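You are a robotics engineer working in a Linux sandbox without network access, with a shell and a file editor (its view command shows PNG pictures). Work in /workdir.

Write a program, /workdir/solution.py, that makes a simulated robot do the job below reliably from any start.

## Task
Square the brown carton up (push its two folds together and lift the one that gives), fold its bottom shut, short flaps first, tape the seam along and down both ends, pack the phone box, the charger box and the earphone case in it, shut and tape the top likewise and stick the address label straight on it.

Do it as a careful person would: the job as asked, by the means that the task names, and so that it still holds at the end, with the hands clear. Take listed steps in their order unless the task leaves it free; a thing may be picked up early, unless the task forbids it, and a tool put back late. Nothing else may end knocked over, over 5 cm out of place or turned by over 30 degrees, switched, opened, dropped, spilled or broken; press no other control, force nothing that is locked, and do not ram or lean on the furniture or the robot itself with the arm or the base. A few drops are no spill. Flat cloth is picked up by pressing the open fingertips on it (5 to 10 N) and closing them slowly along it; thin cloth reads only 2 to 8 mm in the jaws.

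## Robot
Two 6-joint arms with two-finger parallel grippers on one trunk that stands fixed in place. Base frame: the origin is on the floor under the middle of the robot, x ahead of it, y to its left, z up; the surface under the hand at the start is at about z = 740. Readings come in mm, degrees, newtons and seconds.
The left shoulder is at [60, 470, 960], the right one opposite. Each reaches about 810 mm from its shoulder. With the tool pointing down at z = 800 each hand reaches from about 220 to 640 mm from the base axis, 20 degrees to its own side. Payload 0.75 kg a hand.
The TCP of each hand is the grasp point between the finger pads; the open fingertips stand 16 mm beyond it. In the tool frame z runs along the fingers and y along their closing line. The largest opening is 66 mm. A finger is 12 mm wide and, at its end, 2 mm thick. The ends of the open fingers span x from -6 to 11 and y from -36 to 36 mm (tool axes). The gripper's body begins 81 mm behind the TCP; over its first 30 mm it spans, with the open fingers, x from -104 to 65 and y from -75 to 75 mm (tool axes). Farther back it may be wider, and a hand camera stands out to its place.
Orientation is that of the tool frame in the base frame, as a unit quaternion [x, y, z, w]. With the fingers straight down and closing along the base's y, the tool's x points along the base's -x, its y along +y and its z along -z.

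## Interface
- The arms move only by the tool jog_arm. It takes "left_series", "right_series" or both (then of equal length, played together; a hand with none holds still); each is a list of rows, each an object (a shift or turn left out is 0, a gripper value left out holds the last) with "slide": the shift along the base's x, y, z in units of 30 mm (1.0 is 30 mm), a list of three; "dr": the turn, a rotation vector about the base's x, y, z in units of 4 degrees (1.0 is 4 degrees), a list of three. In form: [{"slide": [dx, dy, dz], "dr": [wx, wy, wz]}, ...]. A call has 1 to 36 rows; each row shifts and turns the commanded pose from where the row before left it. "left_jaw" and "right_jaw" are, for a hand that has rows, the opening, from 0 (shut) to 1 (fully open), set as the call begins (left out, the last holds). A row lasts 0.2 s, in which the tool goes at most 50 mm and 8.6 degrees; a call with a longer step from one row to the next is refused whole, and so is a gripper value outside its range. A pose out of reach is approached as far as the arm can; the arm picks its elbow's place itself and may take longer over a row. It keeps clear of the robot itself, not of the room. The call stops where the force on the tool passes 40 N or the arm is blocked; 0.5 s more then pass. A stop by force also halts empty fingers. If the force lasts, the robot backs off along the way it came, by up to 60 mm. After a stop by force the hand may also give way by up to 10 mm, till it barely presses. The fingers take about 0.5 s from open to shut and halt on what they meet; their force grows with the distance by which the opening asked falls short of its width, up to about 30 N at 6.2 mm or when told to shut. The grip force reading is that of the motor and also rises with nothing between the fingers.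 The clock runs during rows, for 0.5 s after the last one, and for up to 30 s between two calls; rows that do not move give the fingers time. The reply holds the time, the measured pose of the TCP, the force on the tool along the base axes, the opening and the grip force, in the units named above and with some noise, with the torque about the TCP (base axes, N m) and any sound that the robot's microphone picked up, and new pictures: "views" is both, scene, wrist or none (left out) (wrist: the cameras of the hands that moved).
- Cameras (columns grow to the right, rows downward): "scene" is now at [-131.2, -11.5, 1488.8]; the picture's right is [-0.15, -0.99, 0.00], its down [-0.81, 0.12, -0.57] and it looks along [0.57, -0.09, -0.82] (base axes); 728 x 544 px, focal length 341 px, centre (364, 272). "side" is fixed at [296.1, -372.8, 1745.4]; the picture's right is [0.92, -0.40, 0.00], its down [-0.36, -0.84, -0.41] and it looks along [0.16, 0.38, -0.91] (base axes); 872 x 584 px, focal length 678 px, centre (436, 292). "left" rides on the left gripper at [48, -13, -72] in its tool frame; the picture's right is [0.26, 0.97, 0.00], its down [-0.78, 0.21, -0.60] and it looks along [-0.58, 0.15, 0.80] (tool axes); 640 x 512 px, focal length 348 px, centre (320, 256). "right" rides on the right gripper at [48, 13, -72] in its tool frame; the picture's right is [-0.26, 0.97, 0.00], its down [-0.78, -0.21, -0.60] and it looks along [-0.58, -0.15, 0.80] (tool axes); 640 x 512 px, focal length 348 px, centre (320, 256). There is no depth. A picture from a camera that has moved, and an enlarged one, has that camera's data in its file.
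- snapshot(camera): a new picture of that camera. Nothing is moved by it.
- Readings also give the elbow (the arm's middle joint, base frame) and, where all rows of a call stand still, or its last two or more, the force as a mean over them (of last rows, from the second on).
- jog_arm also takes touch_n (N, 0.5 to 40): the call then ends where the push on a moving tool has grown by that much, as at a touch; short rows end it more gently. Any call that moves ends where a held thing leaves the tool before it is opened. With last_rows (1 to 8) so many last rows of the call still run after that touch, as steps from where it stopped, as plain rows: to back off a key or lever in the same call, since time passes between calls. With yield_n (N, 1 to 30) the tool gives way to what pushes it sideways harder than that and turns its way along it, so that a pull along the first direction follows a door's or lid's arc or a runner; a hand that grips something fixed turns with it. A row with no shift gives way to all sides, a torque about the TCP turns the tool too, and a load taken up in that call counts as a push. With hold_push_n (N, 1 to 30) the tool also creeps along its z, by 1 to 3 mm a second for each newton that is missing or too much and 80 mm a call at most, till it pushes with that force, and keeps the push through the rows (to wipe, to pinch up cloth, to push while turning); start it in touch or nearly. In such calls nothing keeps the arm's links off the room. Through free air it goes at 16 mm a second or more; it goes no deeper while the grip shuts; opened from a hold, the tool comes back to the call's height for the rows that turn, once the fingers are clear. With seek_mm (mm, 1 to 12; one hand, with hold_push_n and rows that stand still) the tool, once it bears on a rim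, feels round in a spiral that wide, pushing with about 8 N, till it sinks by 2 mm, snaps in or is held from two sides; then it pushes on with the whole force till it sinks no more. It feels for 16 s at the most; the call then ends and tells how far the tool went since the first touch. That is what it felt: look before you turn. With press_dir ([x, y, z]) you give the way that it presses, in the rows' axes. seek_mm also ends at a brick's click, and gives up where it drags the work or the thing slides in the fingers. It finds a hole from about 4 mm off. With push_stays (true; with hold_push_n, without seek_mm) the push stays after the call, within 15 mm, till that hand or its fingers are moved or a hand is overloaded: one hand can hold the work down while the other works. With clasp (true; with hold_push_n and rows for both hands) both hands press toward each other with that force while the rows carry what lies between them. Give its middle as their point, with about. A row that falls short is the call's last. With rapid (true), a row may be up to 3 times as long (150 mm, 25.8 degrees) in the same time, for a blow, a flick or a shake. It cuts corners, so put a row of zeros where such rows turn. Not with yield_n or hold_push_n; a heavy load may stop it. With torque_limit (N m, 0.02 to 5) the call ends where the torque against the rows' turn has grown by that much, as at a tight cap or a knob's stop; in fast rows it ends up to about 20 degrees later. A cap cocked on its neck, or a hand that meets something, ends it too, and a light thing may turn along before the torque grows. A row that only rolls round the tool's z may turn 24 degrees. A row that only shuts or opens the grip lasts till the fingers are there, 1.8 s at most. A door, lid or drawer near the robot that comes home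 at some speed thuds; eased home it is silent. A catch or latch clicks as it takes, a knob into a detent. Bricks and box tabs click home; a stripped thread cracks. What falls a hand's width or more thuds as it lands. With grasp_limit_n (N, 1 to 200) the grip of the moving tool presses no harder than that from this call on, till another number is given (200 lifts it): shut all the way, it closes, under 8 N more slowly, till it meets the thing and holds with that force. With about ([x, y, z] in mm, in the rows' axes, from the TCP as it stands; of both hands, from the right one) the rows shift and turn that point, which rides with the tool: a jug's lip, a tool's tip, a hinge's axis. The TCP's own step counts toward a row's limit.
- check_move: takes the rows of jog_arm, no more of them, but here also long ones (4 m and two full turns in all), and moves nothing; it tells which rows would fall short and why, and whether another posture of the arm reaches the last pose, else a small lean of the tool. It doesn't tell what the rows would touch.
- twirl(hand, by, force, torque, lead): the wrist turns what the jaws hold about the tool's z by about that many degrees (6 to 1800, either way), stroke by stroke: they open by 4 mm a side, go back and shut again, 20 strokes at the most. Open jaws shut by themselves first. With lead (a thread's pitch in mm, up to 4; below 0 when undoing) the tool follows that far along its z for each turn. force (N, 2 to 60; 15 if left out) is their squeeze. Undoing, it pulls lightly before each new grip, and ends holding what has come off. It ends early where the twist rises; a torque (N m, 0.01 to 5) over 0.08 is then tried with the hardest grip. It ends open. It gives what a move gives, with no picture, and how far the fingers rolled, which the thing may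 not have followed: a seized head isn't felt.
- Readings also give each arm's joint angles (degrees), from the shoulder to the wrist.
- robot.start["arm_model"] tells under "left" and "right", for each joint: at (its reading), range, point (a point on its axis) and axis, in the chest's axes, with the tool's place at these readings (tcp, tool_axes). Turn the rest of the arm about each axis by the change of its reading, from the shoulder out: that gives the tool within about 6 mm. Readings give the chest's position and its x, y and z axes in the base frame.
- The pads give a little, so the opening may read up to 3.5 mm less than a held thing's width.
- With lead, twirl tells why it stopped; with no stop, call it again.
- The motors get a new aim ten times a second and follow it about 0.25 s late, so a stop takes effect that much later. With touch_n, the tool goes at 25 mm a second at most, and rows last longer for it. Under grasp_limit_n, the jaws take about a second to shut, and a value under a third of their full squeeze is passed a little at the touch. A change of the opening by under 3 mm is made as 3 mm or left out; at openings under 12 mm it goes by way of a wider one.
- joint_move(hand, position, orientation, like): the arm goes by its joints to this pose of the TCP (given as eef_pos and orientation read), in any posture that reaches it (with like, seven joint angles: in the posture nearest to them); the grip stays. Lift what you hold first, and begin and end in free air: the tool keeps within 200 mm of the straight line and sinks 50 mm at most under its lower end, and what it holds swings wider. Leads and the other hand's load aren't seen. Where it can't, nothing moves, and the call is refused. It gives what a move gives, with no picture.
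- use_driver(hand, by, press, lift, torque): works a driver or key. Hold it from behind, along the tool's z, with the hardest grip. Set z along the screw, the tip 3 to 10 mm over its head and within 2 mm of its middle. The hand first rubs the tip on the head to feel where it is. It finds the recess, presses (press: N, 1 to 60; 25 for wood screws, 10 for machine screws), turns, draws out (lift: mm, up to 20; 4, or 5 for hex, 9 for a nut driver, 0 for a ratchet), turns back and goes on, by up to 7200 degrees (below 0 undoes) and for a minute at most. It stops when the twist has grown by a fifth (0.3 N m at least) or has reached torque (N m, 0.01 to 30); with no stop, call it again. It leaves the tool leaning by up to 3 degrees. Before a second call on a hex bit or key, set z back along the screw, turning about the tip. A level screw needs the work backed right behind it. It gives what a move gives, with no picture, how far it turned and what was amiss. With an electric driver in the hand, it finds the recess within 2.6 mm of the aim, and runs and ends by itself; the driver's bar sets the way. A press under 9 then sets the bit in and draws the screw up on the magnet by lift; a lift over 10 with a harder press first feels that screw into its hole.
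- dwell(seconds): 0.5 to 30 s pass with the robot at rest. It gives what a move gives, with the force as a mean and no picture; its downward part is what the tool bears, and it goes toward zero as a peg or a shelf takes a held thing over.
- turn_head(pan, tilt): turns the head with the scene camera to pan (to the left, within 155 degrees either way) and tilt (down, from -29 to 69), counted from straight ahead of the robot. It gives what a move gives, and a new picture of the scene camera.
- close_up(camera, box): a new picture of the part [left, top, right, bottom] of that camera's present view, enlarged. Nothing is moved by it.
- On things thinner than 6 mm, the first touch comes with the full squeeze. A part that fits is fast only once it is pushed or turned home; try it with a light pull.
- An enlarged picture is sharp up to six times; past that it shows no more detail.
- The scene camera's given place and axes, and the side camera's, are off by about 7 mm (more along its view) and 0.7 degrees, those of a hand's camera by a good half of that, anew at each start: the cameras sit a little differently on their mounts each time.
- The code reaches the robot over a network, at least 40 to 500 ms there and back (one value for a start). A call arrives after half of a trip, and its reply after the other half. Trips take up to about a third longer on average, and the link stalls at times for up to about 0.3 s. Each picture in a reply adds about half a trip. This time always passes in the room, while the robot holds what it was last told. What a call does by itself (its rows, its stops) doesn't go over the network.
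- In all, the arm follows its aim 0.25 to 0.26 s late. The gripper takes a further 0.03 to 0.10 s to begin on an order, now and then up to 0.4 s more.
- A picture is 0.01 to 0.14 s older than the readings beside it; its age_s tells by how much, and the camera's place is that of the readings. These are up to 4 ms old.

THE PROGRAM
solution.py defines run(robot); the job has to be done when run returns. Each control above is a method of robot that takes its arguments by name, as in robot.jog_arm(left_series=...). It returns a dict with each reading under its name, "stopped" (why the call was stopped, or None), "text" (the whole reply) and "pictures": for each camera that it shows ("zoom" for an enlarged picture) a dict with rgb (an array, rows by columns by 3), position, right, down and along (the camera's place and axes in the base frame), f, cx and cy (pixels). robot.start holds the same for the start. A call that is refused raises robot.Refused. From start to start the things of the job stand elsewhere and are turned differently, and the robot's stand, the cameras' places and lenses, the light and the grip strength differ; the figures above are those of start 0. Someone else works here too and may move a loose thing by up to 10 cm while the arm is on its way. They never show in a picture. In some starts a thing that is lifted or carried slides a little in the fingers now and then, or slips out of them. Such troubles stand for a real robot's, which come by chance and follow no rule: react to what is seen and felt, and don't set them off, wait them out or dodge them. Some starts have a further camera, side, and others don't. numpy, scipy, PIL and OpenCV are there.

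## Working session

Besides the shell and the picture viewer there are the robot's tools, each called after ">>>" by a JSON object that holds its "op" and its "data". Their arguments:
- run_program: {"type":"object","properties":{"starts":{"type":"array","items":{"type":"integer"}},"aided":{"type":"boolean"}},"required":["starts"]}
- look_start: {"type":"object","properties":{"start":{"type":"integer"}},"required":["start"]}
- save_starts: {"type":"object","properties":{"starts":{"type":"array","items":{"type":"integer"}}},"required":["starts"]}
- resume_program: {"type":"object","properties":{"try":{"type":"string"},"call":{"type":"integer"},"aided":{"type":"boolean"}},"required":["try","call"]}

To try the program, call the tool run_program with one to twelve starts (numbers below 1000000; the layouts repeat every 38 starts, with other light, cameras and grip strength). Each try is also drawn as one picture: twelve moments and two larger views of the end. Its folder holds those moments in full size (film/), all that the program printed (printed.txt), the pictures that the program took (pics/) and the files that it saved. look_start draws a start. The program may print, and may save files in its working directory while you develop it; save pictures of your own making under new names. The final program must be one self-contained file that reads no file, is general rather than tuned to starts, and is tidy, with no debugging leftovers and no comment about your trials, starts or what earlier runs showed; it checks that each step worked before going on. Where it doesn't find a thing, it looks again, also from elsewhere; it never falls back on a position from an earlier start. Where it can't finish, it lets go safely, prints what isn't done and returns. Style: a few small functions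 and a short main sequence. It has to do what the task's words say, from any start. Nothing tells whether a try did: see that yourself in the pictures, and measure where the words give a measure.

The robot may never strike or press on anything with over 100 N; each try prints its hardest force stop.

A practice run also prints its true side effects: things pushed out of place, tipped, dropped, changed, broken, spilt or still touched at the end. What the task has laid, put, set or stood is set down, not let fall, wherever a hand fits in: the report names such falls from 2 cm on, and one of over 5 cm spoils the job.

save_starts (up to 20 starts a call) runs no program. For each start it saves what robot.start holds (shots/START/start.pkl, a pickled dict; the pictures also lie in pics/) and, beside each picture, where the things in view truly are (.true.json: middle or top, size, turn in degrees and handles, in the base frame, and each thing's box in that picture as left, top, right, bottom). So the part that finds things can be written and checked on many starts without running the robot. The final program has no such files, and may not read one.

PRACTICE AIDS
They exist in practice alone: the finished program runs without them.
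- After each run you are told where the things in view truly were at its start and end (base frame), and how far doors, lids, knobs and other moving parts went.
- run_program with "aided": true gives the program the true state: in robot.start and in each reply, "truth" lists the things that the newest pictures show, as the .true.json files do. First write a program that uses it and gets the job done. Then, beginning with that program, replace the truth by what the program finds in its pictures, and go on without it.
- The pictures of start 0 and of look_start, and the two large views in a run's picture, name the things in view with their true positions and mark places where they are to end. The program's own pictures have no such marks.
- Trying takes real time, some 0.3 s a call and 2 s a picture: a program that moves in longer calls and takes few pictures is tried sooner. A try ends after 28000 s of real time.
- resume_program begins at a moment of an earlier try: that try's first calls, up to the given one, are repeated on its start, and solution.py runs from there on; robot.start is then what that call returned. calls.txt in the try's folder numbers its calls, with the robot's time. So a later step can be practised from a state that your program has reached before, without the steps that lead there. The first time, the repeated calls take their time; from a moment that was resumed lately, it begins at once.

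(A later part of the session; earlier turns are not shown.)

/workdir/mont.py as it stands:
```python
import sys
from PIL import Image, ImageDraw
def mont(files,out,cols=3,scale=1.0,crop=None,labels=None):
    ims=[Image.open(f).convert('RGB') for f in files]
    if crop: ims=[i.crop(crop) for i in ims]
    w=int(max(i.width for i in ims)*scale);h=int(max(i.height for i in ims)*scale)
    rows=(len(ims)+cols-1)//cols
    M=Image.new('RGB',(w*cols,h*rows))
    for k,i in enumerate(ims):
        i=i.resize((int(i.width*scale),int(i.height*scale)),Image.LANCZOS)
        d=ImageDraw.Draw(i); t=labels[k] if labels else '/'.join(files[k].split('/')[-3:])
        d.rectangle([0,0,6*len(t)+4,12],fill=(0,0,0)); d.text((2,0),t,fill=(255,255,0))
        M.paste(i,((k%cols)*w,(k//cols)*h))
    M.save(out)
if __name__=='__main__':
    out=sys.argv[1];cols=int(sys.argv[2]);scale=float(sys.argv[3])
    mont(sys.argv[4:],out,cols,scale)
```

```bash
cd /workdir && for s in 190 196 204; do echo "=== $s"; awk '/confirm tape/{p=1} /^==/{p=0} p' runs/152_start$s/log.txt | grep -v "^TEXT" | cut -c1-130; done
```

```text
=== 190
264 confirm tape r True [-14 -1 -2] 45
  271 gripped r [495 -491 752] lag [-1 -1 -1] [5 0 0] 22
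277 gun [0 1 2 5 8 5] 35 e [6 9 -1]
STOP 278 stopped in row 10 (right hand): the held thing left the tool; the commanded pose is now the measured one
Trouble: something slipped out of a hand
RETRY 278 something slipped out of a hand move:344 < go:2154 < climb:2170 < tape_seam:2218 < seal:2272
  278 at l [329 -80 922] lag [0 0 0] [-2 3 3] 66 r [581 -302 1026] lag [0 0 0] [12 0 -2] 0
283 aim left [-1 -1 2] [0 -1 1]
284 aim right [-2 -1 12] [-1 -1 1]
285 box [367 -119] 135 -3 [95 52 97 54] 50 e [-7 -2] -1 th 87 [0 -2 5 1]
Trouble: the fallen gun is nowhere to be seen
RETRY 293 the fallen gun is nowhere to be seen make_sure:1072 < find_fallen_gun:1105 < _find_fallen_gun:2581 < bring_gun_home:2084
  293 at l [282 520 1067] lag [-2 0 -7] [6 1 2] 66 r [275 -518 1058] lag [5 -2 2] [2 -1 0] 66
297 box [367 -120] 135 -3 [96 52 94 54] 52 e [-7 -2] -1 th 87 [0 -2 1 1]
Trouble: the fallen gun is nowhere to be seen
RETRY 305 the fallen gun is nowhere to be seen make_sure:1072 < find_fallen_gun:1105 < _find_fallen_gun:2581 < bring_gun_home:2084
  305 at l [281 521 1064] lag [-1 -1 -4] [6 1 3] 66 r [276 -516 1058] lag [4 -4 2] [0 -1 0] 66
309 box [367 -120] 135 -3 [96 52 93 54] 52 e [-7 -2] -1 th 87 [0 -1 1 1]
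Trouble: the fallen gun is nowhere to be seen
RETRY 317 the fallen gun is nowhere to be seen make_sure:1072 < find_fallen_gun:1105 < _find_fallen_gun:2581 < bring_gun_home:2084
  317 at l [282 518 1065] lag [-2 2 -5] [5 1 3] 66 r [276 -515 1058] lag [4 -5 2] [2 -1 1] 66
FAIL 320 shut and tape its bottom
=== 196
240 confirm tape r True [2 0 0] 43
  250 gripped r [390 -472 752] lag [0 0 0] [3 -1 2] 22
256 gun [2 0 -1 4 0 -1] 25 e [4 6 -1]
  257 [-140 -52 -46] r [-144 -5 -40] al -47 lag [4 3 -7] box [0 0] 
  261 [-125 -52 -46 8] r [-126 0 -53] al -45 lag [-2 -1 0] box [0 0] 
  262 [-125 -8 -35 8] r [-126 -2 -13] al -32 lag [-7 2 -3] box [0 0] rip
  263 [-125 -2 -35 8] r [-127 -1 -11] al -31 lag [-8 0 -2] box [0 0] 
  264 [-125 1 -35 6] r [-125 -1 -6] al -32 lag [-8 0 -2] box [0 0] 
  265 [-125 4 -35 5] r [-125 -2 -3] al -32 lag [-8 1 -3] box [0 0] 
  266 [-125 7 -35 5] r [-108 -7 15] al -37 lag [-16 3 -8] box [0 0] rip
  267 [-95 12 -25 1 9] r [-92 -2 11] al -25 lag [5 -4 8] box [0 0] rip
  268 [-70 12 -11 1 9] r [-62 -10 10] al -13 lag [2 -1 1] box [0 0] rip
  269 [-45 12 1 1 9] r [-32 -9 11] al -2 lag [-2 1 -2] box [0 0] rip
  270 [-15 12 8 1 9] r [-7 -10 12] al 5 lag [2 5 -1] box [0 0] rip
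  278 [15 12 14 1 9] r [21 -6 11] al 12 lag [2 5 0] box [0 0] rip
  279 [45 12 23 1 9] r [48 2 11] al 23 lag [2 3 -1] box [0 0] rip
  280 [72 12 33 1 9] r [73 1 11] al 34 lag [0 2 1] box [0 0] rip
  281 [95 12 40 1 9] r [96 -1 11] al 42 lag [-1 2 2] box [0 0] rip
  282 [101 12 42 1 9] r [101 1 12] al 44 lag [-1 1 3] box [0 0] 
  283 [107 12 42 1 9] r [106 0 12] al 44 lag [-1 1 2] box [0 0] 
  284 [113 12 42 1 9] r [134 1 -5] al 38 lag [-14 0 14] box [0 0] 
  285 [128 -18 53] r [134 -4 -16] al 52 lag [2 4 -7] box [0 0] 
  286 [125 -18 53 -8 1] r [125 -5 -21] al 51 lag [13 4 -8] box [0 0] rip
  287 [112 -52 53 -8] r [125 -4 -59] al 48 lag [10 4 -12] box [0 0] rip
  288 [112 -52 46 -8] r [125 -6 -57] al 41 lag [13 8 -11] box [0 0] snap
  289 [123 0 30] r [125 -15 -2] al 29 lag [6 9 -6] box [0 0] 
  290 [99 42 21] r [100 -11 42] al 19 lag [7 8 -8] box [0 0] 
STOP 293 stopped in row 29 (right hand): the held thing left the tool; the commanded pose is now the measured one
Trouble: something slipped out of a hand
RETRY 293 something slipped out of a hand move:344 < return_gun:2034 < tape_seam:2226 < seal:2272
  293 at l [282 521 1064] lag [0 0 0] [1 0 1] 0 r [463 -430 1093] lag [0 0 0] [0 -1 -1] 0
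297 aim left [-2 2 -4] [0 -1 0]
298 aim right [-1 -2 -1] [1 0 -1]
299 box [377 -95] 134 -3 [101 91 92 92] 44 e [0 -1] 0 th 88 [5 1 0 2]
Trouble: the fallen gun is nowhere to be seen
RETRY 307 the fallen gun is nowhere to be seen make_sure:1072 < find_fallen_gun:1105 < _find_fallen_gun:2581 < bring_gun_home:2084
  307 at l [283 517 1066] lag [-3 3 -6] [6 1 4] 66 r [279 -522 1061] lag [1 2 -1] [2 0 1] 66
311 box [377 -95] 134 -3 [108 91 89 93] 42 e [0 0] 0 th 88 [13 1 -3 2]
Trouble: the fallen gun is nowhere to be seen
RETRY 319 the fallen gun is nowhere to be seen make_sure:1072 < find_fallen_gun:1105 < _find_fallen_gun:2581 < bring_gun_home:2084
  319 at l [284 517 1068] lag [-4 3 -8] [6 1 3] 66 r [279 -522 1062] lag [1 2 -2] [2 -1 1] 66
323 box [377 -95] 134 -3 [117 91 91 92] 42 e [-1 0] 0 th 88 [22 1 -1 2]
Trouble: the fallen gun is nowhere to be seen
RETRY 331 the fallen gun is nowhere to be seen make_sure:1072 < find_fallen_gun:1105 < _find_fallen_gun:2581 < bring_gun_home:2084
  331 at l [283 518 1065] lag [-3 2 -5] [6 1 3] 66 r [280 -523 1062] lag [0 3 -2] [2 0 0] 66
FAIL 334 shut and tape its bottom
=== 204
236 confirm tape r True [-10 -2 -1] 41
  246 gripped r [517 -527 751] lag [1 1 0] [2 -1 3] 22
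252 gun [2 -5 1 7 2 5] 32 e [3 5 2]
  253 [-140 -52 -46] r [-138 -9 -34] al -50 lag [-1 8 -12] box [0 0] 
  257 [-125 -52 -46 8] r [-126 -1 -51] al -47 lag [-3 0 -4] box [0 0] rip
  258 [-125 -8 -35 8] r [-127 -1 -18] al -31 lag [-14 2 -7] box [0 0] rip
  259 [-125 -2 -35 8] r [-127 -1 -11] al -31 lag [-14 2 -9] box [0 0] 
  260 [-125 1 -35 6] r [-127 -1 -6] al -31 lag [-13 2 -9] box [0 0] 
  261 [-125 4 -35 5] r [-125 -2 1] al -32 lag [-15 4 -13] box [0 0] 
  262 [-125 7 -35 5] r [-121 -3 4] al -32 lag [-18 5 -13] box [0 0] 
  263 [-125 10 -35 5] r [-121 -2 6] al -32 lag [-19 4 -11] box [0 0] 
  264 [-125 13 -35 5] r [-108 -8 13] al -34 lag [-26 4 -13] box [0 0] 
  265 [-95 12 -25 1 9] r [-91 -3 11] al -25 lag [3 -6 13] box [0 0] rip
  266 [-70 12 -11 1 9] r [-62 -9 11] al -13 lag [1 -2 2] box [0 0] rip
  267 [-45 12 1 1 9] r [-32 -10 12] al -2 lag [-3 0 -1] box [0 0] rip
  268 [-15 12 8 1 9] r [-9 -12 11] al 6 lag [1 8 -1] box [0 0] rip
  274 [15 12 14 1 9] r [20 -5 11] al 12 lag [1 8 -1] box [0 0] rip
  275 [45 12 23 1 9] r [46 1 11] al 23 lag [3 6 0] box [0 0] rip
  276 [72 12 33 1 9] r [70 4 11] al 34 lag [1 6 1] box [0 0] rip
  277 [95 12 40 1 9] r [93 4 11] al 42 lag [-1 4 2] box [0 0] rip
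  278 [101 12 42 1 9] r [98 4 12] al 44 lag [-1 4 4] box [0 0] 
  279 [107 12 42 1 9] r [102 4 11] al 44 lag [1 4 4] box [0 0] 
  280 [113 12 42 1 9] r [111 4 11] al 44 lag [-2 4 4] box [0 0] 
  281 [119 12 42 1 9] r [143 9 -14] al 36 lag [-16 -1 21] box [0 0] 
  282 [128 -18 53] r [131 -6 -17] al 51 lag [3 8 -8] box [0 0] 
  283 [125 -18 53 -8 1] r [125 -3 -30] al 47 lag [22 8 -9] box [0 0] 
  284 [104 -52 53 -8] r [125 2 -65] al 43 lag [12 9 -18] box [0 0] rip, snap
  285 [104 -52 46 -8] r [129 1 -61] al 37 lag [13 9 -18] box [0 0] 
  286 [104 -52 42 -8] r [129 3 -57] al 34 lag [13 8 -20] box [0 0] 
  287 [104 -52 38 -8] r [131 0 -53] al 30 lag [13 10 -22] box [0 0] 
  288 [104 -52 34 -8] r [133 -1 -49] al 26 lag [13 10 -22] box [0 0] 
  289 [104 -52 30 -8] r [137 -2 -47] al 21 lag [13 12 -22] box [0 0] 
  290 [115 0 30] r [149 -3 -4] al 19 lag [6 9 -10] box [0 0] 
  291 [91 42 14] r [104 -22 45] al 8 lag [9 8 -7] box [0 0] 
300 fallen [484 -531 769] -1 1 [489 -522 769] 0 0
301 box [376 -102] 135 -3 [88 91 93 92] 38 e [-2 -1] -1 th 87 [-7 0 2 2]
   tape 28 [[66 71 70] [36 43 51]]
519 confirm tape r True [-10 -3 -1] 40
  526 gripped r [532 -529 751] lag [-3 0 -1] [-3 0 4] 22
  527 slid [534 -513 769] 4 0 [442 -537 769] hand [484 -540 751] [3 -3 -1] [11 -1 -3] 22
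531 find tape gun [-5 -4 -1] 47 1
533 confirm tape r True [-10 -2 -1] 41
  541 gripped r [485 -540 751] lag [-1 1 0] [-6 0 3] 22
547 gun [-1 -2 0 3 0 5] 35 e [-2 -2 3]
  548 [-140 -52 -46] r [-136 -7 -38] al -48 lag [-4 6 -16] box [0 0] 
  552 [-125 -52 -46 8] r [-127 2 -63] al -43 lag [-7 1 -4] box [0 0] rip
  553 [-125 -8 -35 8] r [-127 2 -27] al -28 lag [-14 2 -7] box [0 0] rip, snap, rip
  554 [-125 -2 -35 8] r [-126 1 -21] al -28 lag [-14 3 -5] box [0 0] 
  555 [-125 1 -35 6] r [-127 2 -18] al -28 lag [-14 3 -6] box [0 0] rip
  556 [-125 4 -35 5] r [-126 0 -16] al -28 lag [-14 3 -5] box [0 0] 
  557 [-125 7 -35 5] r [-126 0 -11] al -28 lag [-14 4 -6] box [0 0] 
  558 [-125 10 -35 5] r [-126 0 -10] al -28 lag [-14 4 -5] box [0 0] 
  559 [-125 13 -35 5] r [-126 0 -6] al -28 lag [-14 4 -7] box [0 0] 
  560 [-125 16 -35 5] r [-125 -1 0] al -29 lag [-16 5 -10] box [0 0] 
  561 [-125 19 -35 5] r [-121 1 4] al -29 lag [-18 5 -9] box [0 0] 
  562 [-125 22 -35 5] r [-110 -2 13] al -32 lag [-24 5 -12] box [0 0] 
  563 [-95 12 -25 1 9] r [-87 -1 13] al -24 lag [0 -6 11] box [0 0] 
  564 [-70 12 -11 1 9] r [-60 -8 12] al -11 lag [-2 -1 3] box [0 0] rip
  565 [-45 12 1 1 9] r [-31 -12 12] al 0 lag [-5 0 1] box [0 0] rip
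  566 [-15 12 8 1 9] r [-6 -10 12] al 7 lag [-1 3 0] box [0 0] rip
  574 [15 12 14 1 9] r [20 -7 12] al 14 lag [1 6 0] box [0 0] rip
  575 [45 12 23 1 9] r [48 -1 12] al 24 lag [-1 6 1] box [0 0] rip
  576 [72 12 33 1 9] r [73 3 12] al 34 lag [-1 5 2] box [0 0] rip
  577 [95 12 40 1 9] r [98 4 12] al 41 lag [-4 6 3] box [0 0] rip
  578 [101 12 42 1 9] r [103 3 11] al 43 lag [-4 6 3] box [0 0] 
  579 [107 12 42 1 9] r [108 4 11] al 43 lag [-3 6 4] box [0 0] 
  580 [113 12 42 1 9] r [132 8 -5] al 38 lag [-15 2 17] box [0 0] 
  581 [128 -18 53] r [129 -7 -9] al 54 lag [1 10 -9] box [0 0] 
  582 [125 -18 53 -8 1] r [126 -2 -25] al 49 lag [19 8 -10] box [0 0] 
  583 [107 -52 53 -8] r [126 8 -60] al 46 lag [12 8 -16] box [0 0] rip, snap, rip, snap
  584 [107 -52 46 -8] r [131 8 -63] al 37 lag [15 10 -14] box [0 0] 
  585 [107 -52 42 -8] r [131 7 -58] al 34 lag [15 9 -17] box [0 0] 
  586 [107 -52 38 -8] r [133 5 -53] al 30 lag [16 11 -19] box [0 0] 
  587 [107 -52 34 -8] r [134 7 -51] al 27 lag [15 11 -20] box [0 0] 
  588 [107 -52 30 -8] r [137 5 -49] al 23 lag [14 12 -19] box [0 0] 
  589 [117 0 30] r [149 0 -3] al 21 lag [6 11 -10] box [0 0] 
  590 [93 42 14] r [109 -19 44] al 9 lag [8 10 -8] box [0 0] 
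599 fallen [451 -548 769] 4 1 [457 -540 769] 5 0
  606 gripped r [503 -546 750] lag [-1 1 0] [-6 0 3] 22
  607 slid [577 -507 769] 1 0 [483 -526 769] hand [528 -532 750] [0 2 0] [-11 0 2] 22
611 fallen [478 -535 769] 0 1 [483 -526 769] 1 0
612 box [375 -107] 138 2 [88 89 94 89] 35 e [-2 0] 0 th 88 [-7 -2 3 -1]
   tape 30 [[65 62 54] [47 46 46]]
```

```bash
cd /workdir && ls runs/152_start190/pics | grep png | tail -22 | tr '\n' ' '; ls runs/152_start196/pics | grep png | tail -22| tr '\n' ' '; python3 mont.py tmp/a.png 3 0.85 $(ls runs/152_start190/pics/*zoom.png | tail -2) $(ls runs/152_start190/pics/*right.png | tail -1) $(ls runs/152_start196/pics/*zoom.png | tail -2) $(ls runs/152_start196/pics/*right.png | tail -1)
```

```text
267_zoom.png 280_zoom.png 289_zoom.png 301_zoom.png 303_right.png 316_zoom.png 317_left.png 325_zoom.png 326_zoom.png 327_zoom.png 330_right.png 333_left.png 339_zoom.png 340_zoom.png 341_zoom.png 343_right.png 347_left.png 352_zoom.png 353_zoom.png 354_zoom.png 357_right.png 360_left.png 249_zoom.png 260_zoom.png 270_zoom.png 279_zoom.png 281_right.png 297_zoom.png 298_left.png 344_zoom.png 345_zoom.png 346_zoom.png 348_right.png 352_left.png 357_zoom.png 358_zoom.png 359_zoom.png 362_right.png 365_left.png 371_zoom.png 372_zoom.png 373_zoom.png 375_right.png 378_left.png 
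```

View /workdir/tmp/a.png

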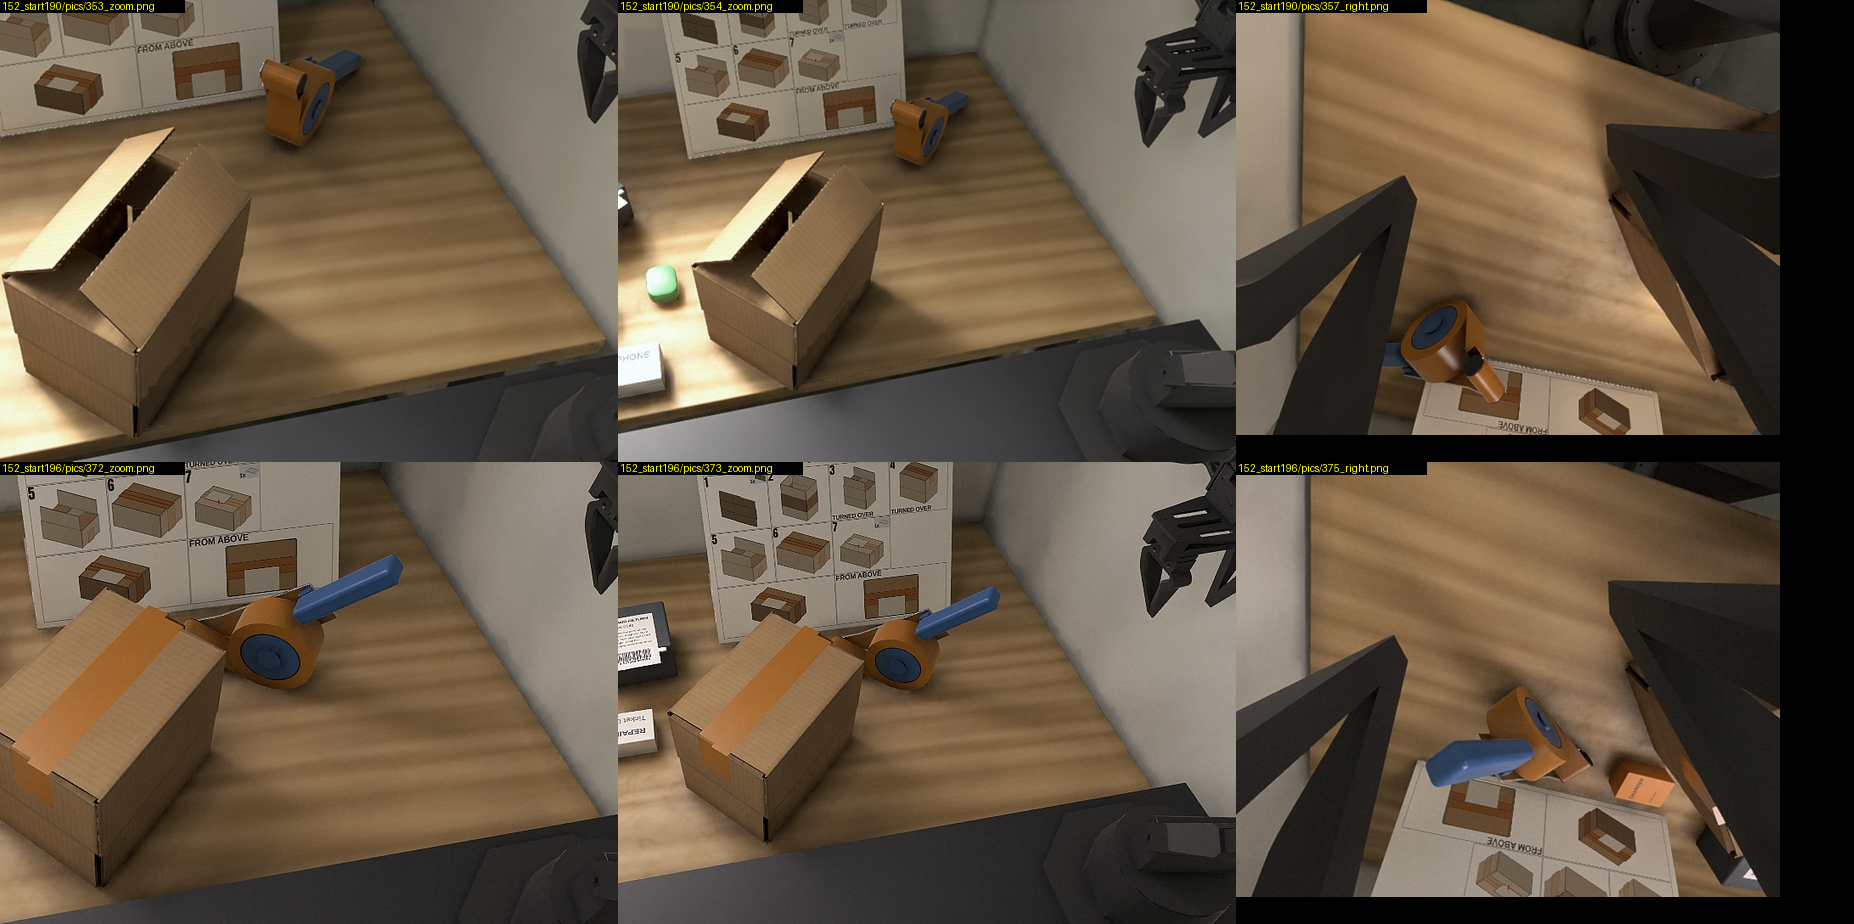

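```bash
cd /workdir && for d in runs/1[2-5]*; do f=$d/log.txt; [ -f $f ] || f=$d/printed.txt; if grep -q "slipped\|left the tool" $f 2>/dev/null; then echo "$d: $(grep -h 'left the tool\|RETRY.*slipped' $f | cut -c1-130 | sed 's/; the commanded.*//; s/something slipped out of a hand//' | tr '\n' '|') $(grep -c slipped $d/printed.txt)"; fi; done; ls -d runs/1[3-5]* | wc -l; cat src/find.py
```

```text
runs/125_start28: STOP 243 stopped in row 27 (right hand): the held thing left the tool|Trouble: stopped in row 27 (right hand): the held thing left the tool|RETRY 243 stopped in row 27 (right hand): the held thing left the tool move:326 < tape_seam:1799 < seal:1841| 0
runs/127_start3: STOP 76 stopped in row 4 (left hand): the held thing left the tool|STOP 498 stopped in row 8 (right hand): the held thing left the tool|RETRY 498  move:329 < take_gun:1740 < tape_seam:1936 < seal:1989| 1
runs/127_start35: STOP 390 stopped in row 4 (left hand): the held thing left the tool| 0
runs/134_start1: STOP 97 stopped in row 4 (left hand): the held thing left the tool| 0
runs/135_start14: STOP 389 stopped in row 4 (left hand): the held thing left the tool| 0
runs/135_start34: STOP 398 stopped in row 4 (left hand): the held thing left the tool| 0
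runs/141_start98:  1
runs/148_start127: STOP 72 stopped in row 1 (right hand): the held thing left the tool| 0
runs/150_start173:  3
runs/151_start204:  1
runs/152_start190: STOP 278 stopped in row 10 (right hand): the held thing left the tool|RETRY 278  move:344 < go:2154 < climb:2170 < tape_seam:2218 < seal:2272| 1
runs/152_start196: STOP 293 stopped in row 29 (right hand): the held thing left the tool|RETRY 293  move:344 < return_gun:2034 < tape_seam:2226 < seal:2272| 1
runs/152_start204: STOP 71 stopped in row 4 (left hand): the held thing left the tool| 0
111
# ---------------------------------------------------------------- finding things by their edges

# Points on the edges of something, the ways these edges run, and the blocks (middle, axes, half sizes) that can hide them.
# A model makes such a shape from some values, the first of them x, y and yaw, and from the place of the eye.
Shape = namedtuple('Shape', 'points ways blocks')
# A model's values, and how well its edges then agree with the pictures.
Match = namedtuple('Match', 'values score')


def best_of(matches):
    return max(matches, key=lambda match: match.score)


@cache
def block_edges(size, spacing):
    points, ways = [], []
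    for axis, length in enumerate(size):
        count = round(length / spacing)
        for corner in {(a * size[axis - 2] / 2, b * size[axis - 1] / 2) for a in (-1, 1) for b in (-1, 1)}:
            points += [np.roll((length * ((i + 0.5) / count - 0.5), *corner), axis) for i in range(count)]
            ways += count * [np.eye(3)[axis]]
    return np.array(points), np.array(ways)


def block(middle, size, axes=np.eye(3), spacing=8):
    points, ways = block_edges(size, spacing)
    return Shape(middle + points @ axes.T, ways @ axes.T, [(middle, axes, np.divide(size, 2))])


def ring(middle, radius, count):
    return Shape(middle + compass(count) * radius, np.cross(Z, compass(count)), [])


def drum(middle, radius, width, eye, count):
    """The near face of a cylinder about z, the half of its far rim that shows, and its sides."""
    near, facing = Z * math.copysign(width / 2, eye[2] - middle[2]), turn(Z, yaw_of(eye - middle) - 90)
    rim = compass(count)[:count // 2] @ facing.T
    sides = [middle + facing[:, 0] * radius * side + near * part for side in (-1, 1) for part in np.linspace(-0.8, 0.8, 6)]
    far = Shape(middle - near + rim * radius, np.cross(Z, rim), [])
    return joined(ring(middle + near, radius, count), far, Shape(sides, 12 * [Z], []))


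def pebble(middle, size, eye):
    """The outline of a block with well rounded edges."""
    reach = compass(90) @ frame(middle - eye, x=vec(1, 0.1, 0)).T * np.divide(size, 2)
    rim = np.cbrt(reach) / (np.abs(reach) ** (4 / 3)).sum(1, keepdims=True) ** 0.25 * np.divide(size, 2)
    run = np.cumsum(np.linalg.norm(rim - np.roll(rim, 1, axis=0), axis=1))
    points = np.array([np.interp(np.linspace(0, run[-1], 41), run, column, period=run[-1]) for column in rim.T]).T
    return Shape(middle + (points[1:] + points[:-1]) / 2, np.diff(points, axis=0), [])


def joined(*shapes):
    return Shape(np.vstack([shape.points for shape in shapes]), np.vstack([shape.ways for shape in shapes]),
                 [solid for shape in shapes for solid in shape.blocks])


def placed(shape, p, R):
    blocks = [(p + R @ middle, R @ axes, half) for middle, axes, half in shape.blocks]
    return Shape(p + shape.points @ R.T, shape.ways @ R.T, blocks)


def on_table(make):
    """The model of a thing that stands on the table; make gives its shape from the eye's place and the further values."""
    def model(values, eye):
        p, R = vec(*values[:2], TABLE), turn(Z, values[2])
        return placed(make((eye - p) @ R, *values[3:]), p, R)
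    return model


def in_sight(view, shape):
    """Which points of a shape none of its own blocks hides."""
    clear = np.ones(len(shape.points), bool)
    for middle, axes, half in shape.blocks:
        starts, ends = (shape.points - middle) @ axes, (view.p - middle) @ axes
        crossings = (np.multiply.outer((-1, 1), np.maximum(half - 0.3, 0))[:, None] - starts) / (ends - starts + 1e-9)
        enter, leave = crossings.min(0).max(1), crossings.max(0).min(1)
        clear &= (leave <= np.maximum(enter, 0)) | (enter > 1)
    return np.flatnonzero(clear)


def agreement(views, model, values, tolerance, shifts=ZERO[None], most=1000):
    """How well the edges of a model, moved by each of the shifts, lie on those in the views."""
    total, count = 0.0, 0
    for view in views:
        shape = model(values, view.p)
        chosen = in_sight(view, shape)
        chosen = chosen[::1 + len(chosen) // most]
        near = view.nearness(tolerance * view.f / 100 / math.ceil(norm(shape.points.mean(0) - view.p) / 100))
        points = shape.points[chosen] + shifts[:, None]
        total += view.sample(near, *view.trace(points, shape.ways[chosen])).sum(1)
        count += 0.3 * len(chosen) + 0.7 * view.shows(points).sum(1)
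    return total / count


def scan(views, model, guess, reach, swing, step, keep=1):
    """The best few places, within reach in x and y and swing in yaw of a guess, on a grid with this step in mm."""
    shifts = np.array([(x, y, 0) for x in steps(reach[0], step) for y in steps(reach[1], step)])
    radius = np.linalg.norm(model(guess, views[0].p).points[:, :2] - guess[:2], axis=1).max()
    moves = [np.pad(vec(0, 0, yaw), (0, len(guess) - 3)) for yaw in steps(swing, math.degrees(1.3 * step / radius))]
    scores = np.array([agreement(views, model, guess + move, step, shifts, 100 if len(shifts) > 200 else 300) for move in moves])
    best = []
    for _ in range(keep):
        i, j = np.unravel_index(scores.argmax(), scores.shape)
        best.append(guess + moves[i] + np.pad(shifts[j], (0, len(guess) - 3)))
        scores[max(0, i - 2):i + 3, np.linalg.norm(shifts - shifts[j], axis=1) < 2.5 * step] = -1
    return best


def evidence(view, shape):
    """How much of a shape's edges a view bears out, less how much it does not; edges that coincide there count once."""
    chosen = np.intersect1d(in_sight(view, shape), np.flatnonzero(view.shows(shape.points)))
    scale = view.f / norm(shape.points.mean(0) - view.p)
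    pixels, ways = map(np.float32, view.trace(shape.points[chosen], shape.ways[chosen]))
    along, across = (axes @ pixels.T - (axes * pixels).sum(1)[:, None] for axes in (ways, ways[:, ::-1] * np.float32((1, -1))))
    overlap = np.exp(-np.minimum((along ** 2 / 64 + across ** 2 / 16) / scale ** 2 + 4 - 4 * (ways @ ways.T) ** 2, 20)).sum(1)
    return ((view.sample(view.nearness(4 * scale), pixels, ways) - 0.27) / overlap).sum()


def tune(views, model, values, index, options):
    """The values with one of them changed to the option that suits the views best; in doubt, it stays about as it is."""
    def merit(option):
        return sum(evidence(view, model(option, view.p)) for view in views) + 2 * math.exp(-((option - values)[index] / 14) ** 2)

    return max((np.where(np.arange(len(values)) == index, option, values) for option in options), key=merit)


def steps(reach, step):
    return np.linspace(-reach, reach, 2 * math.ceil(reach / step) + 1)


def refine(views, model, values, spread, reaches=(4, 2.5, 1.5)):
    """Draws the edges of a model onto the nearest clear ones, within these reaches in mm."""
    for reach in reaches:
        pulls = []
        for view in views:
            shape = model(values, view.p)
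            chosen = in_sight(view, shape)
            scale = view.f / norm(shape.points.mean(0) - view.p)
            pixels, ways = view.trace(shape.points[chosen], shape.ways[chosen])
            normals, offsets = ways[:, ::-1] * (-1, 1), steps(max(2, 1.5 * reach * scale), 0.5)
            clarity = view.sample(view.nearness(1), pixels + normals * offsets[:, None, None], ways)
            nearest = (clarity * np.exp(-(offsets[:, None] / offsets[-1]) ** 2)).argmax(0)
            weights = np.maximum(clarity[nearest, np.arange(len(chosen))], 0) * min(1, 1 / scale)
            pulls.append((view, chosen, pixels + normals * offsets[nearest, None], normals * weights[:, None]))

        def residuals(values):
            return np.concatenate([((view.pixels(model(values, view.p).points[chosen]) - goals) * normals).sum(1)
                                   for view, chosen, goals, normals in pulls])

        values = fit(residuals, values, spread, (reach / 2, reach / 4))[0]
    return Match(values, np.mean([agreement(views, model, values, tolerance) for tolerance in (2, 5)]))


def locate(views, model, guesses, reach, swing, step=6, keep=2, spread=vec(10, 10, 5)):
    """The best match of a model within reach and swing of some guesses."""
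    found = [values for guess in guesses for values in scan(views, model, guess, reach, swing, step, keep)]
    found = [scan(views, model, values, (step, step), min(swing, 5), 3)[0] for values in found]
    return best_of(refine(views, model, values, spread) for values in found)


def plan_of(view, tint, x, y, height=0.0):
    """A weighted sum of log red, green and blue, on a level grid."""
    points = np.dstack(np.meshgrid(x, y, [TABLE + height], indexing='ij'))
    shade = np.log(view.rgb + np.float32(12)) @ np.float32(tint)
    return cv2.remap(shade, np.float32(view.pixels(points)), None, cv2.INTER_LINEAR, None, cv2.BORDER_REPLICATE)


def contrasts(view, kind, middle, reach):
    """The places within reach of a middle, and by how much the colour of this kind of thing stands out at each."""
    x, y = (middle[i] + steps(reach[i] + 60, 4) for i in (0, 1))
    plan = plan_of(view, kind.tint, x, y, kind.height)
    contrast = cv2.GaussianBlur(plan, (0, 0), kind.radius / 8) - cv2.GaussianBlur(plan, (0, 0), kind.radius / 3)
    return np.dstack(np.meshgrid(x, y, indexing='ij'))[12:-12, 12:-12], contrast[12:-12, 12:-12]


def exposed(view, shape, screens):
    """Whether nearly all of a shape is within a view's picture, and not behind these blocks."""
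    pixels = view.pixels(shape.points[in_sight(view, shape._replace(blocks=screens))])
    return np.all((pixels > 0) & (pixels < view.rgb.shape[1::-1]), axis=1).sum() > 0.85 * len(shape.points)


def search(views, kind, guess, reach, swing, screens=()):
    """The best match in outline and colour of a kind of thing, among the places that either points to and no screen hides."""
    def match_near(place):
        values, score = locate(views, kind.model, [vec(*place[:2], guess[2])], (45, 45), swing, 5)
        colours = [contrasts(view, kind, values, (8, 8))[1].max()
                   for view in views if exposed(view, kind.model(values, view.p), screens)]
        return Match(values, score * np.clip(max(colours, default=0) / 0.12, 0, 1))

    places, contrast = contrasts(views[0], kind, guess, reach)
    peaks = contrast >= cv2.dilate(contrast, np.ones((15, 15)))
    places = [*places[peaks][np.argsort(-contrast[peaks])[:5]], *scan(views, kind.model, guess, reach, swing, 8, 3)]
    return best_of(map(match_near, places))


# ---------------------------------------------------------------- what the things look like

LONG, SHORT, WALL, FLAP, CARD = 220.0, 150.0, 96.0, 76.0, 3.3      # inner sizes of the carton, and its thickness
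SIZES = {'phone box': (140, 58, 34), 'charger box': (75, 50, 34), 'earphone case': (58, 46, 24), 'label': (114, 76, 75)}
# The gun's frame: the origin in the roller, x from the handle to the roller, y to the blade's side.
GUN_HANDLE, GUN_HUB, GUN_HEIGHT = vec(-235, 32.6, 0), vec(-105.2, 59.7, 0), 29.0
UPRIGHT, SHUT = (0, 0, 0, 0), (90, 90, 90, 90)


def tube(skew, upper=UPRIGHT, lower=UPRIGHT):
    """The carton about its middle, skew degrees off square, with its flaps folded in by these angles from side x on."""
    a, b, parts = X * LONG / 2, level(90 + skew) * SHORT / 2, []
    for side, (middle, half) in enumerate(((a, b), (b, -a), (-a, -b), (-b, a))):
        along, outward, length, hinge = unit(half), cross(unit(half), Z), (SHORT, LONG)[side % 2], WALL / 2 - (3.7, 0)[side % 2]
        middle = middle + outward * CARD / 2
        parts.append(block(middle, (length, CARD, 2 * hinge), np.c_[along, outward, Z], 10))
        for up, angle in ((Z, upper[side]), (-Z, lower[side])):
            way = up * cos(angle) - outward * sin(angle)
            axes = np.c_[along, cross(way, along), way]
            parts.append(block(middle + up * hinge + way * FLAP / 2, (length - 5, CARD, FLAP), axes, 10))
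    return joined(*parts)


@lru_cache
def lying_tube(opening):
    """The carton on a long wall, its left fold toward x, with the middle of its upper wall over the origin."""
    return placed(tube(90 - opening), vec(SHORT / 2 * cos(opening), 0, CARD + SHORT / 2 * sin(opening)), np.c_[X, Z, -Y])


def gun_shape(eye):
    face = ring(GUN_HUB + 24 * Z, 38, 36) if eye[2] > 0 else block(vec(-100, 43, -27), (160, 58, 0), spacing=12)
    handle = block(GUN_HANDLE + 5 * X, (125, 22, 26), spacing=6)
    return joined(drum(GUN_HUB, 54, 48, eye, 48), face, drum(ZERO, 12, 52, eye, 16), handle)


def lying_gun(point, x, y, yaw, upturned=0):
    """The pose of the gun on the table, with this point of it at x, y."""
    R = turn(Z, yaw) @ (turn(X, 180) @ turn(Y, 4) if upturned > 0.5 else np.eye(3))
    return Pose(vec(x, y, TABLE + GUN_HEIGHT) - at_height(R @ point, (R @ GUN_HUB)[2]), R)


def gun_at(pose, eye):
    return placed(gun_shape((eye - pose.p) @ pose.R), pose.p, pose.R)


# A model, and the thing's most telling patch: weights of log red, green and blue that mark it, its height and its radius.
Kind = namedtuple('Kind', 'model tint height radius')
KINDS = {
    'phone box': Kind(on_table(lambda eye: block(17 * Z, SIZES['phone box'], spacing=6)), (-0.2, 0.4, 0.6), 28, 45),
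    'charger box': Kind(on_table(lambda eye: block(17 * Z, SIZES['charger box'], spacing=4)), (1, -0.5, -0.3), 12, 28),
    'earphone case': Kind(on_table(lambda eye: pebble(12 * Z, (59, 46.5, 26), eye)), (-0.7, 1, -0.3), 14, 24),
    'label': Kind(on_table(lambda eye: block(75 * Z, (114, 76, 0), spacing=5)), (0.3, 0.3, 0.4), 75, 38),
    'tape gun': Kind(lambda values, eye: gun_at(lying_gun(GUN_HUB, *values), eye), (-1, 0, 1), 54, 30),
}
HANDLE = Kind(on_table(lambda eye: block(25 * Z, (125, 22, 26), spacing=5)), (-1, 0, 1), 30, 16)
LYING = on_table(lambda eye, opening=2: lying_tube(opening))
BOTTOM_UP = on_table(lambda eye, skew, *flaps: placed(tube(skew, flaps), Z * (FLAP + WALL / 2), np.eye(3)))
TOP_UP = on_table(lambda eye, skew, *flaps: placed(tube(skew, flaps, SHUT), Z * (CARD / 2 + WALL / 2), np.eye(3)))


def bare_wood(view):
    """Where the bare table ends: in x at its front and at the placard, in y at the mat and on the right."""
    def steepest_rise(x, y, percentile, span):
        """Along x or y, whichever runs in steps of 4 mm, the place where the red of the wood sets in most sharply."""
        plan = plan_of(view, (1, 0, -1), x, y)
        places, plan = (x, plan) if abs(x[1] - x[0]) == 4 else (y, plan.T)
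        redness = np.percentile(plan, percentile, axis=1)
        return (places[span:] + places[:-span])[(redness[span:] - redness[:-span]).argmax()] / 2

    front = steepest_rise(np.arange(200, 400, 4), np.arange(-400, 150, 8), 35, 1) + 12
    return (front, steepest_rise(np.arange(860, 560, -4), np.arange(-340, -100, 8), 20, 6),
            steepest_rise(front + np.arange(20, 260, 6), np.arange(334, 126, -4), 50, 5),
            steepest_rise(front + np.arange(10, 480, 6), np.arange(-820, -560, 4), 65, 2))
```

```bash
cd /workdir && cat v/base.py; cat tmp/o1.py | head -30; ls runs/*/v*fallen.pkl | wc -l; ls runs/*/v*fallen.pkl | awk -F/ '{print $2}' | uniq -c | tr '\n' ' '; cat src/sight.py | sed -n 1,150p
```

```text
exec(open('/workdir/x/load.py').read())
import json,time
np.set_printoptions(precision=2)
class Body:
    def __init__(s,errors=None):
        s.left,s.right=s.arms=Arm('left'),Arm('right'); s.head=Camera('scene'); s.cams={c.name:c for c in(s.head,s.left.camera,s.right.camera)}
        for a in s.arms: a.joints=a.goal=np.zeros(6); a.width=66
        for k,e in (errors or {}).items():
            s.cams[k].errors=e
            if s.cams[k].arm: s.cams[k].arm.offsets=e[6:]
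    def view(s,p): return View(Shot(s.cams[p['cam']],dict(p,rgb=cv2.imdecode(p['rgb'],1) if p['rgb'].ndim<3 else p['rgb']),p['joints'],p['width'],p.get('limbs',[])))
def unp(f): return Unp(open(f,'rb')).load()
def tile(ims,cols,name='a',scale=1):
    h=max(i.shape[0] for i in ims); w=max(i.shape[1] for i in ims); M=np.zeros((h*-(-len(ims)//cols),w*cols,3),np.uint8)
    for k,i in enumerate(ims): M[k//cols*h:][:i.shape[0],k%cols*w:][:,:i.shape[1]]=i if i.ndim==3 else i[...,None]
    cv2.imwrite(f'/workdir/tmp/{name}.png',cv2.resize(M[...,::-1],None,fx=scale,fy=scale,interpolation=cv2.INTER_AREA))
def draw(v,shapes,gamma=.7,crop=None,size=None):
    im=(255*(v.rgb/255.)**gamma).astype(np.uint8); k=1; o=np.zeros(2)
    if crop is not None:
        c=v.pixels(crop[0]); h=crop[1]*v.f/norm(crop[0]-v.p); k=size/2/h; o=size/2-k*c
        im=cv2.warpAffine(im,np.c_[np.eye(2)*k,o],(size,size),flags=cv2.INTER_CUBIC)
    for sh,col in zip(shapes,[(255,0,0),(0,255,255),(255,0,255),(0,255,0),(255,255,0),(0,0,255)]*3):
        if not isinstance(sh,Shape): sh=sh[0](sh[1],v.p)
        for u in v.pixels(sh.points[in_sight(v,sh)])*k+o:
            if abs(u).max()<3000: cv2.circle(im,tuple((u*16).round().astype(int)),16,col,-1,cv2.LINE_AA,4)
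    return im
def survey_of(run,s):
    d=unp(f'/workdir/runs/{run}_start{s}/cal.pkl'); b=Body(d['errors']); return b,[b.view(p) for p in d['survey']],d['T']

def kept(run,s,pat):
    for f in sorted(glob.glob(f'/workdir/runs/{run}_start{s}/v{pat}.pkl')):
        d=unp(f); b=Body(d['errors']); b.T=d['T']; b.gauge=d['gauge']; b.args=d.get('args'); b.scene=Scene(); b.name=f.split('/')[-2][:3]+'_'+f.split('start')[-1][:-4]; yield b,[b.view(p) for p in d['views']]
exec(open('/workdir/v/base.py').read())
b=Body()
def hv(run,n):
    f=f'/workdir/runs/{run}/pics/{n}_zoom'; p=json.load(open(f+'.json')); p['rgb']=cv2.imread(f+'.png')[...,::-1].copy()
    return View(Shot(b.head,p,None,None,[]))
if __name__=='__main__':
  ims=[]
  for n in ('602','607'):
    v=hv('150_start171',n)
    for reach in (30,125):
        m=search([v],KINDS['label'],vec(685,130,0),(reach,reach),50); print('label',n,reach,m)
    m2=locate([v],KINDS['label'].model,[vec(685,130,0)],(20,20),10,5); print(m2)
    ims.append(draw(v,[(KINDS['label'].model,m.values),(KINDS['label'].model,m2.values)]))
  for n in ('823','824','834'):
    v=hv('150_start173',n); box=Box(vec(377,-104,TABLE+CARD/2+WALL),level(139),0,SHUT,True)
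    m=match_box([v],box,28,12,(),(0,)); print('box',n,m)
    if n=='823': ims.append(draw(v,[(TOP_UP,m.values)]))
  for n in ('069','071','087'):
    v=hv('150_start175',n); m=search([v],KINDS['earphone case'],vec(450,10,0),(220,290),90); print('case',n,m)
    if n=='069': ims.append(draw(v,[(KINDS['earphone case'].model,m.values)]))
  tile(ims,2,scale=.9)
119
      3 127_start3       2 131_start1       1 132_start28       3 133_start28       6 134_start1       2 134_start12       2 134_start19       2 134_start22       2 134_start3       1 134_start34       3 134_start36       4 134_start7       2 135_start0       2 135_start10       1 135_start11       1 135_start13       3 135_start14       3 135_start34       1 135_start6       2 135_start9       3 136_start11       2 136_start13       4 136_start15       2 136_start16       1 136_start17       4 136_start2       4 136_start5       2 136_start6       2 139_start18       2 139_start20       4 139_start21       4 139_start23       2 139_start24       2 139_start25       2 139_start26       2 139_start27       1 142_start84       2 148_start122       1 148_start127       2 148_start131       2 148_start148       4 148_start23       2 149_start122       3 149_start127       2 149_start131       3 149_start34       3 152_start190       3 152_start196       3 152_start204 # ---------------------------------------------------------------- cameras

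# The right hand's camera in its tool frame, and a block round one finger.
HAND_CAMERA = Pose(vec(48, 13, -72), frame(vec(-0.58, -0.15, 0.8), x=vec(-0.26, 0.97, 0)))
FINGER = np.array([(x * way, y, z) for way in (1, -1) for x, y, z in
                   ((8, -2, 18), (8, 5, 18), (16, 14, -8), (26, 42, -45), (26, -2, -45), (26, -2, -75), (26, 42, -75))], float)
DIRECTIONS = np.arange(0, 180, 15)
# A picture with the camera that took it, the readings of the camera's arm, and the limbs of the others.
Shot = namedtuple('Shot', 'camera picture joints width limbs')


class Camera:
    """The head's camera or a hand's, and by how much it is off from where it is said to be."""

    def __init__(self, name, arm=None):
        self.name, self.arm = name, arm
        self.spread = vec(4, 4, 4, 0.4, 0.4, 0.4, 1.5, 0.5, 0.5, 3, 3, 3) if arm else vec(10, 10, 10, 0.7, 0.7, 0.7)
        self.errors = 0 * self.spread       # shift and turn on the mount, then the offsets of the arm's joints
        self.whole = None

    def shot(self, rig, picture):
        readings = (self.arm.joints - self.arm.offsets, self.arm.width) if self.arm else (None, None)
        return Shot(self, picture, *readings, [limb for arm in rig.arms if arm is not self.arm for limb in arm.limbs()])

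    def pose(self, shot, errors):
        """Where the camera truly was for a shot."""
        p, R = vec(*shot.picture['position']), frame(shot.picture['along'], x=shot.picture['right'])
        if not self.arm:
            return Pose(p + errors[:3], rotation(errors[3:]) @ R)
        read, true = self.arm.tcp(shot.joints), self.arm.tcp(shot.joints + errors[6:])
        return Pose(true.p + true.R @ (read.R.T @ (p - read.p) + errors[:3]), true.R @ rotation(errors[3:6]) @ read.R.T @ R)

    def aiming(self, place, point, roll=0.0):
        """The fingertips' pose that has this hand's camera at place, looking at point."""
        mirror = self.arm.mirror
        mount = mirror @ HAND_CAMERA.R @ np.diag([mirror[1, 1], 1, 1])
        R = frame(point - place, y=Z) @ turn(Z, roll) @ mount.T
        return Pose(place + R @ (FINGERTIPS.p - mirror @ HAND_CAMERA.p), R)


class View:
    """A picture, placed in the room."""

    def __init__(self, shot):
        self.shot, self.rgb, self.f = shot, shot.picture['rgb'], shot.picture['f']
        self.centre = vec(shot.picture['cx'], shot.picture['cy']) - 0.5
        self.p, self.R, _ = shot.camera.pose(shot, shot.camera.errors)
        self.blurred = {}

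    def without(self, thing):
        """The same view, with what a thing covers left out."""
        corners = np.array(list(product((-0.5, 0.5), (-0.5, 0.5), (0, 1)))) * thing.size
        corners = thing.centre + corners @ np.array([thing.along, cross(Z, thing.along), Z])
        return View(self.shot._replace(limbs=self.shot.limbs + [(corners, np.ones(8))]))

    def pixels(self, points):
        local = (points - self.p) @ self.R
        return local[..., :2] / np.maximum(local[..., 2:], 1) * self.f + self.centre

    def rays(self, pixels):
        """Unit directions, in the camera's axes, through these pixels."""
        rays = np.c_[(pixels - self.centre) / self.f, np.ones(len(pixels))]
        return rays / np.linalg.norm(rays, axis=1, keepdims=True)

    @cached_property
    def free(self):
        """Where the robot is not in the picture."""
        free, arm = np.ones(self.rgb.shape[:2], np.uint8), self.shot.camera.arm
        hulls = [(middles + compass(10)[:, None] @ frame(middles[0] - self.p, x=self.R[:, 0]).T * radii[:, None]).reshape(-1, 3)
                 for middles, radii in self.shot.limbs]
        for side in (1, -1) if arm else ():
            p, R, _ = arm.tcp(self.shot.joints + arm.offsets)
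            hulls.append(p + ((FINGER + Y * self.shot.width / 2) * (1, side, 1)) @ R.T)
        for corners in hulls:
            if ((corners - self.p) @ self.R[:, 2]).mean() > 0:
                cv2.fillConvexPoly(free, cv2.convexHull(np.int32(np.clip(self.pixels(corners), -2e4, 2e4))), 0)
        return free

    @cached_property
    def features(self):
        """Rays through marked spots, and what these spots look like."""
        grey = np.log(cv2.cvtColor(self.rgb, cv2.COLOR_RGB2GRAY) + np.float32(12))
        even = np.uint8(np.clip(128 + 110 * (grey - cv2.GaussianBlur(grey, (0, 0), 25)), 0, 255))
        spots, looks = cv2.SIFT_create(1200, contrastThreshold=0.02, enable_precise_upscale=True,
                                       ).detectAndCompute(even, cv2.erode(self.free, np.ones((9, 9))))
        if len(spots) < 10:
            return np.zeros((0, 3)), np.zeros((0, 128))
        return self.rays(np.array([spot.pt for spot in spots])), np.sqrt(looks / looks.sum(1, keepdims=True))

    @cached_property
    def ridges(self):
        """For each of the directions, how clearly an edge runs that way through each pixel: from 0 to 1."""
        image = cv2.GaussianBlur(np.float32(self.rgb), (0, 0), 0.9)
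        dx, dy = cv2.Sobel(image, -1, 1, 0), cv2.Sobel(image, -1, 0, 1)
        slopes = (cv2.filter2D(dy * cos(angle) - dx * sin(angle), -1, streak(angle, 5)) for angle in DIRECTIONS)
        strengths = np.array([cv2.transform(slope * slope, np.ones((1, 3))) for slope in slopes])
        usual = np.exp(cv2.GaussianBlur(np.log(strengths.mean(0) + 4), (0, 0), 14))
        crests = [strength >= cv2.dilate(strength, np.uint8(streak(angle + 90, 1) > 0.1))
                  for strength, angle in zip(strengths, DIRECTIONS)]
        return (crests & (strengths > 0.6 * strengths.max(0))) * self.free * strengths / (strengths + 7 * usual)

    def nearness(self, reach):
        """The ridges, spread over about this many pixels, less what is found by chance."""
        reach = max(1, round(reach))
        if reach not in self.blurred:
            disc = cv2.getStructuringElement(cv2.MORPH_ELLIPSE, (reach // 2 * 2 + 1,) * 2)
            maps = (cv2.dilate(cv2.blur(ridge, (3, 3)) * 3 if reach > 2 else ridge, disc) for ridge in self.ridges)
            maps = (cv2.GaussianBlur(near, (0, 0), reach / 2.5) for near in maps)
            maps = [near - cv2.blur(near, (8 * reach + 1,) * 2) for near in maps]
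            self.blurred[reach] = np.pad(maps, ((0, 0), (1, 1), (1, 1))).astype(np.float16)
        return self.blurred[reach]

    def trace(self, points, ways):
        """The pixels of points on edges, and the unit directions in which these edges run there."""
        pixels = self.pixels(points)
        ways = self.pixels(points + ways) - pixels
        return pixels, ways / (np.linalg.norm(ways, axis=-1, keepdims=True) + 1e-9)

    def sample(self, maps, pixels, ways):
        """The values of a padded stack of maps, one for each direction."""
        which = np.rint(np.arctan2(ways[..., 1], ways[..., 0]) / math.pi * len(DIRECTIONS)).astype(int) % len(DIRECTIONS)
        column, row = (np.clip(pixels[..., i] + 1.5, 0, maps.shape[2 - i] - 1).astype(int) for i in (0, 1))
        return maps[which, row, column].astype(np.float32)

    def shows(self, points):
        pixels = np.rint(np.clip(self.pixels(points), -1, self.rgb.shape[1::-1])).astype(int) + 1
        return np.pad(self.free, 1)[pixels[..., 1], pixels[..., 0]] > 0


def streak(angle, reach):
    """A kernel that averages along a line."""
    x, y = np.meshgrid(*[np.arange(-reach, reach + 1)] * 2)
    kernel = np.maximum(0, 1 - np.abs(y * cos(angle) - x * sin(angle))) * (np.hypot(x, y) < reach + 0.5)
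    return np.float32(kernel / kernel.sum())


def look(rig, camera):
    """All that a camera sees."""
    camera.whole = camera.shot(rig, rig.call('snapshot', camera=camera.name)['pictures'][camera.name])
    return View(camera.whole)


def look_at(rig, camera, point, radius):
    """What a camera sees within about this radius of a point, enlarged."""
    whole = View(camera.whole) if camera.whole and not camera.arm else look(rig, camera)
    size = vec(*whole.rgb.shape[1::-1])
    half = np.clip(radius * whole.f / norm(point - whole.p) / size[0], 1 / 12, 1 / 2) * size
    if half[0] > 0.4 * size[0] and camera.arm:
        return whole
    middle = np.clip(whole.pixels(point), half, size - half)
```

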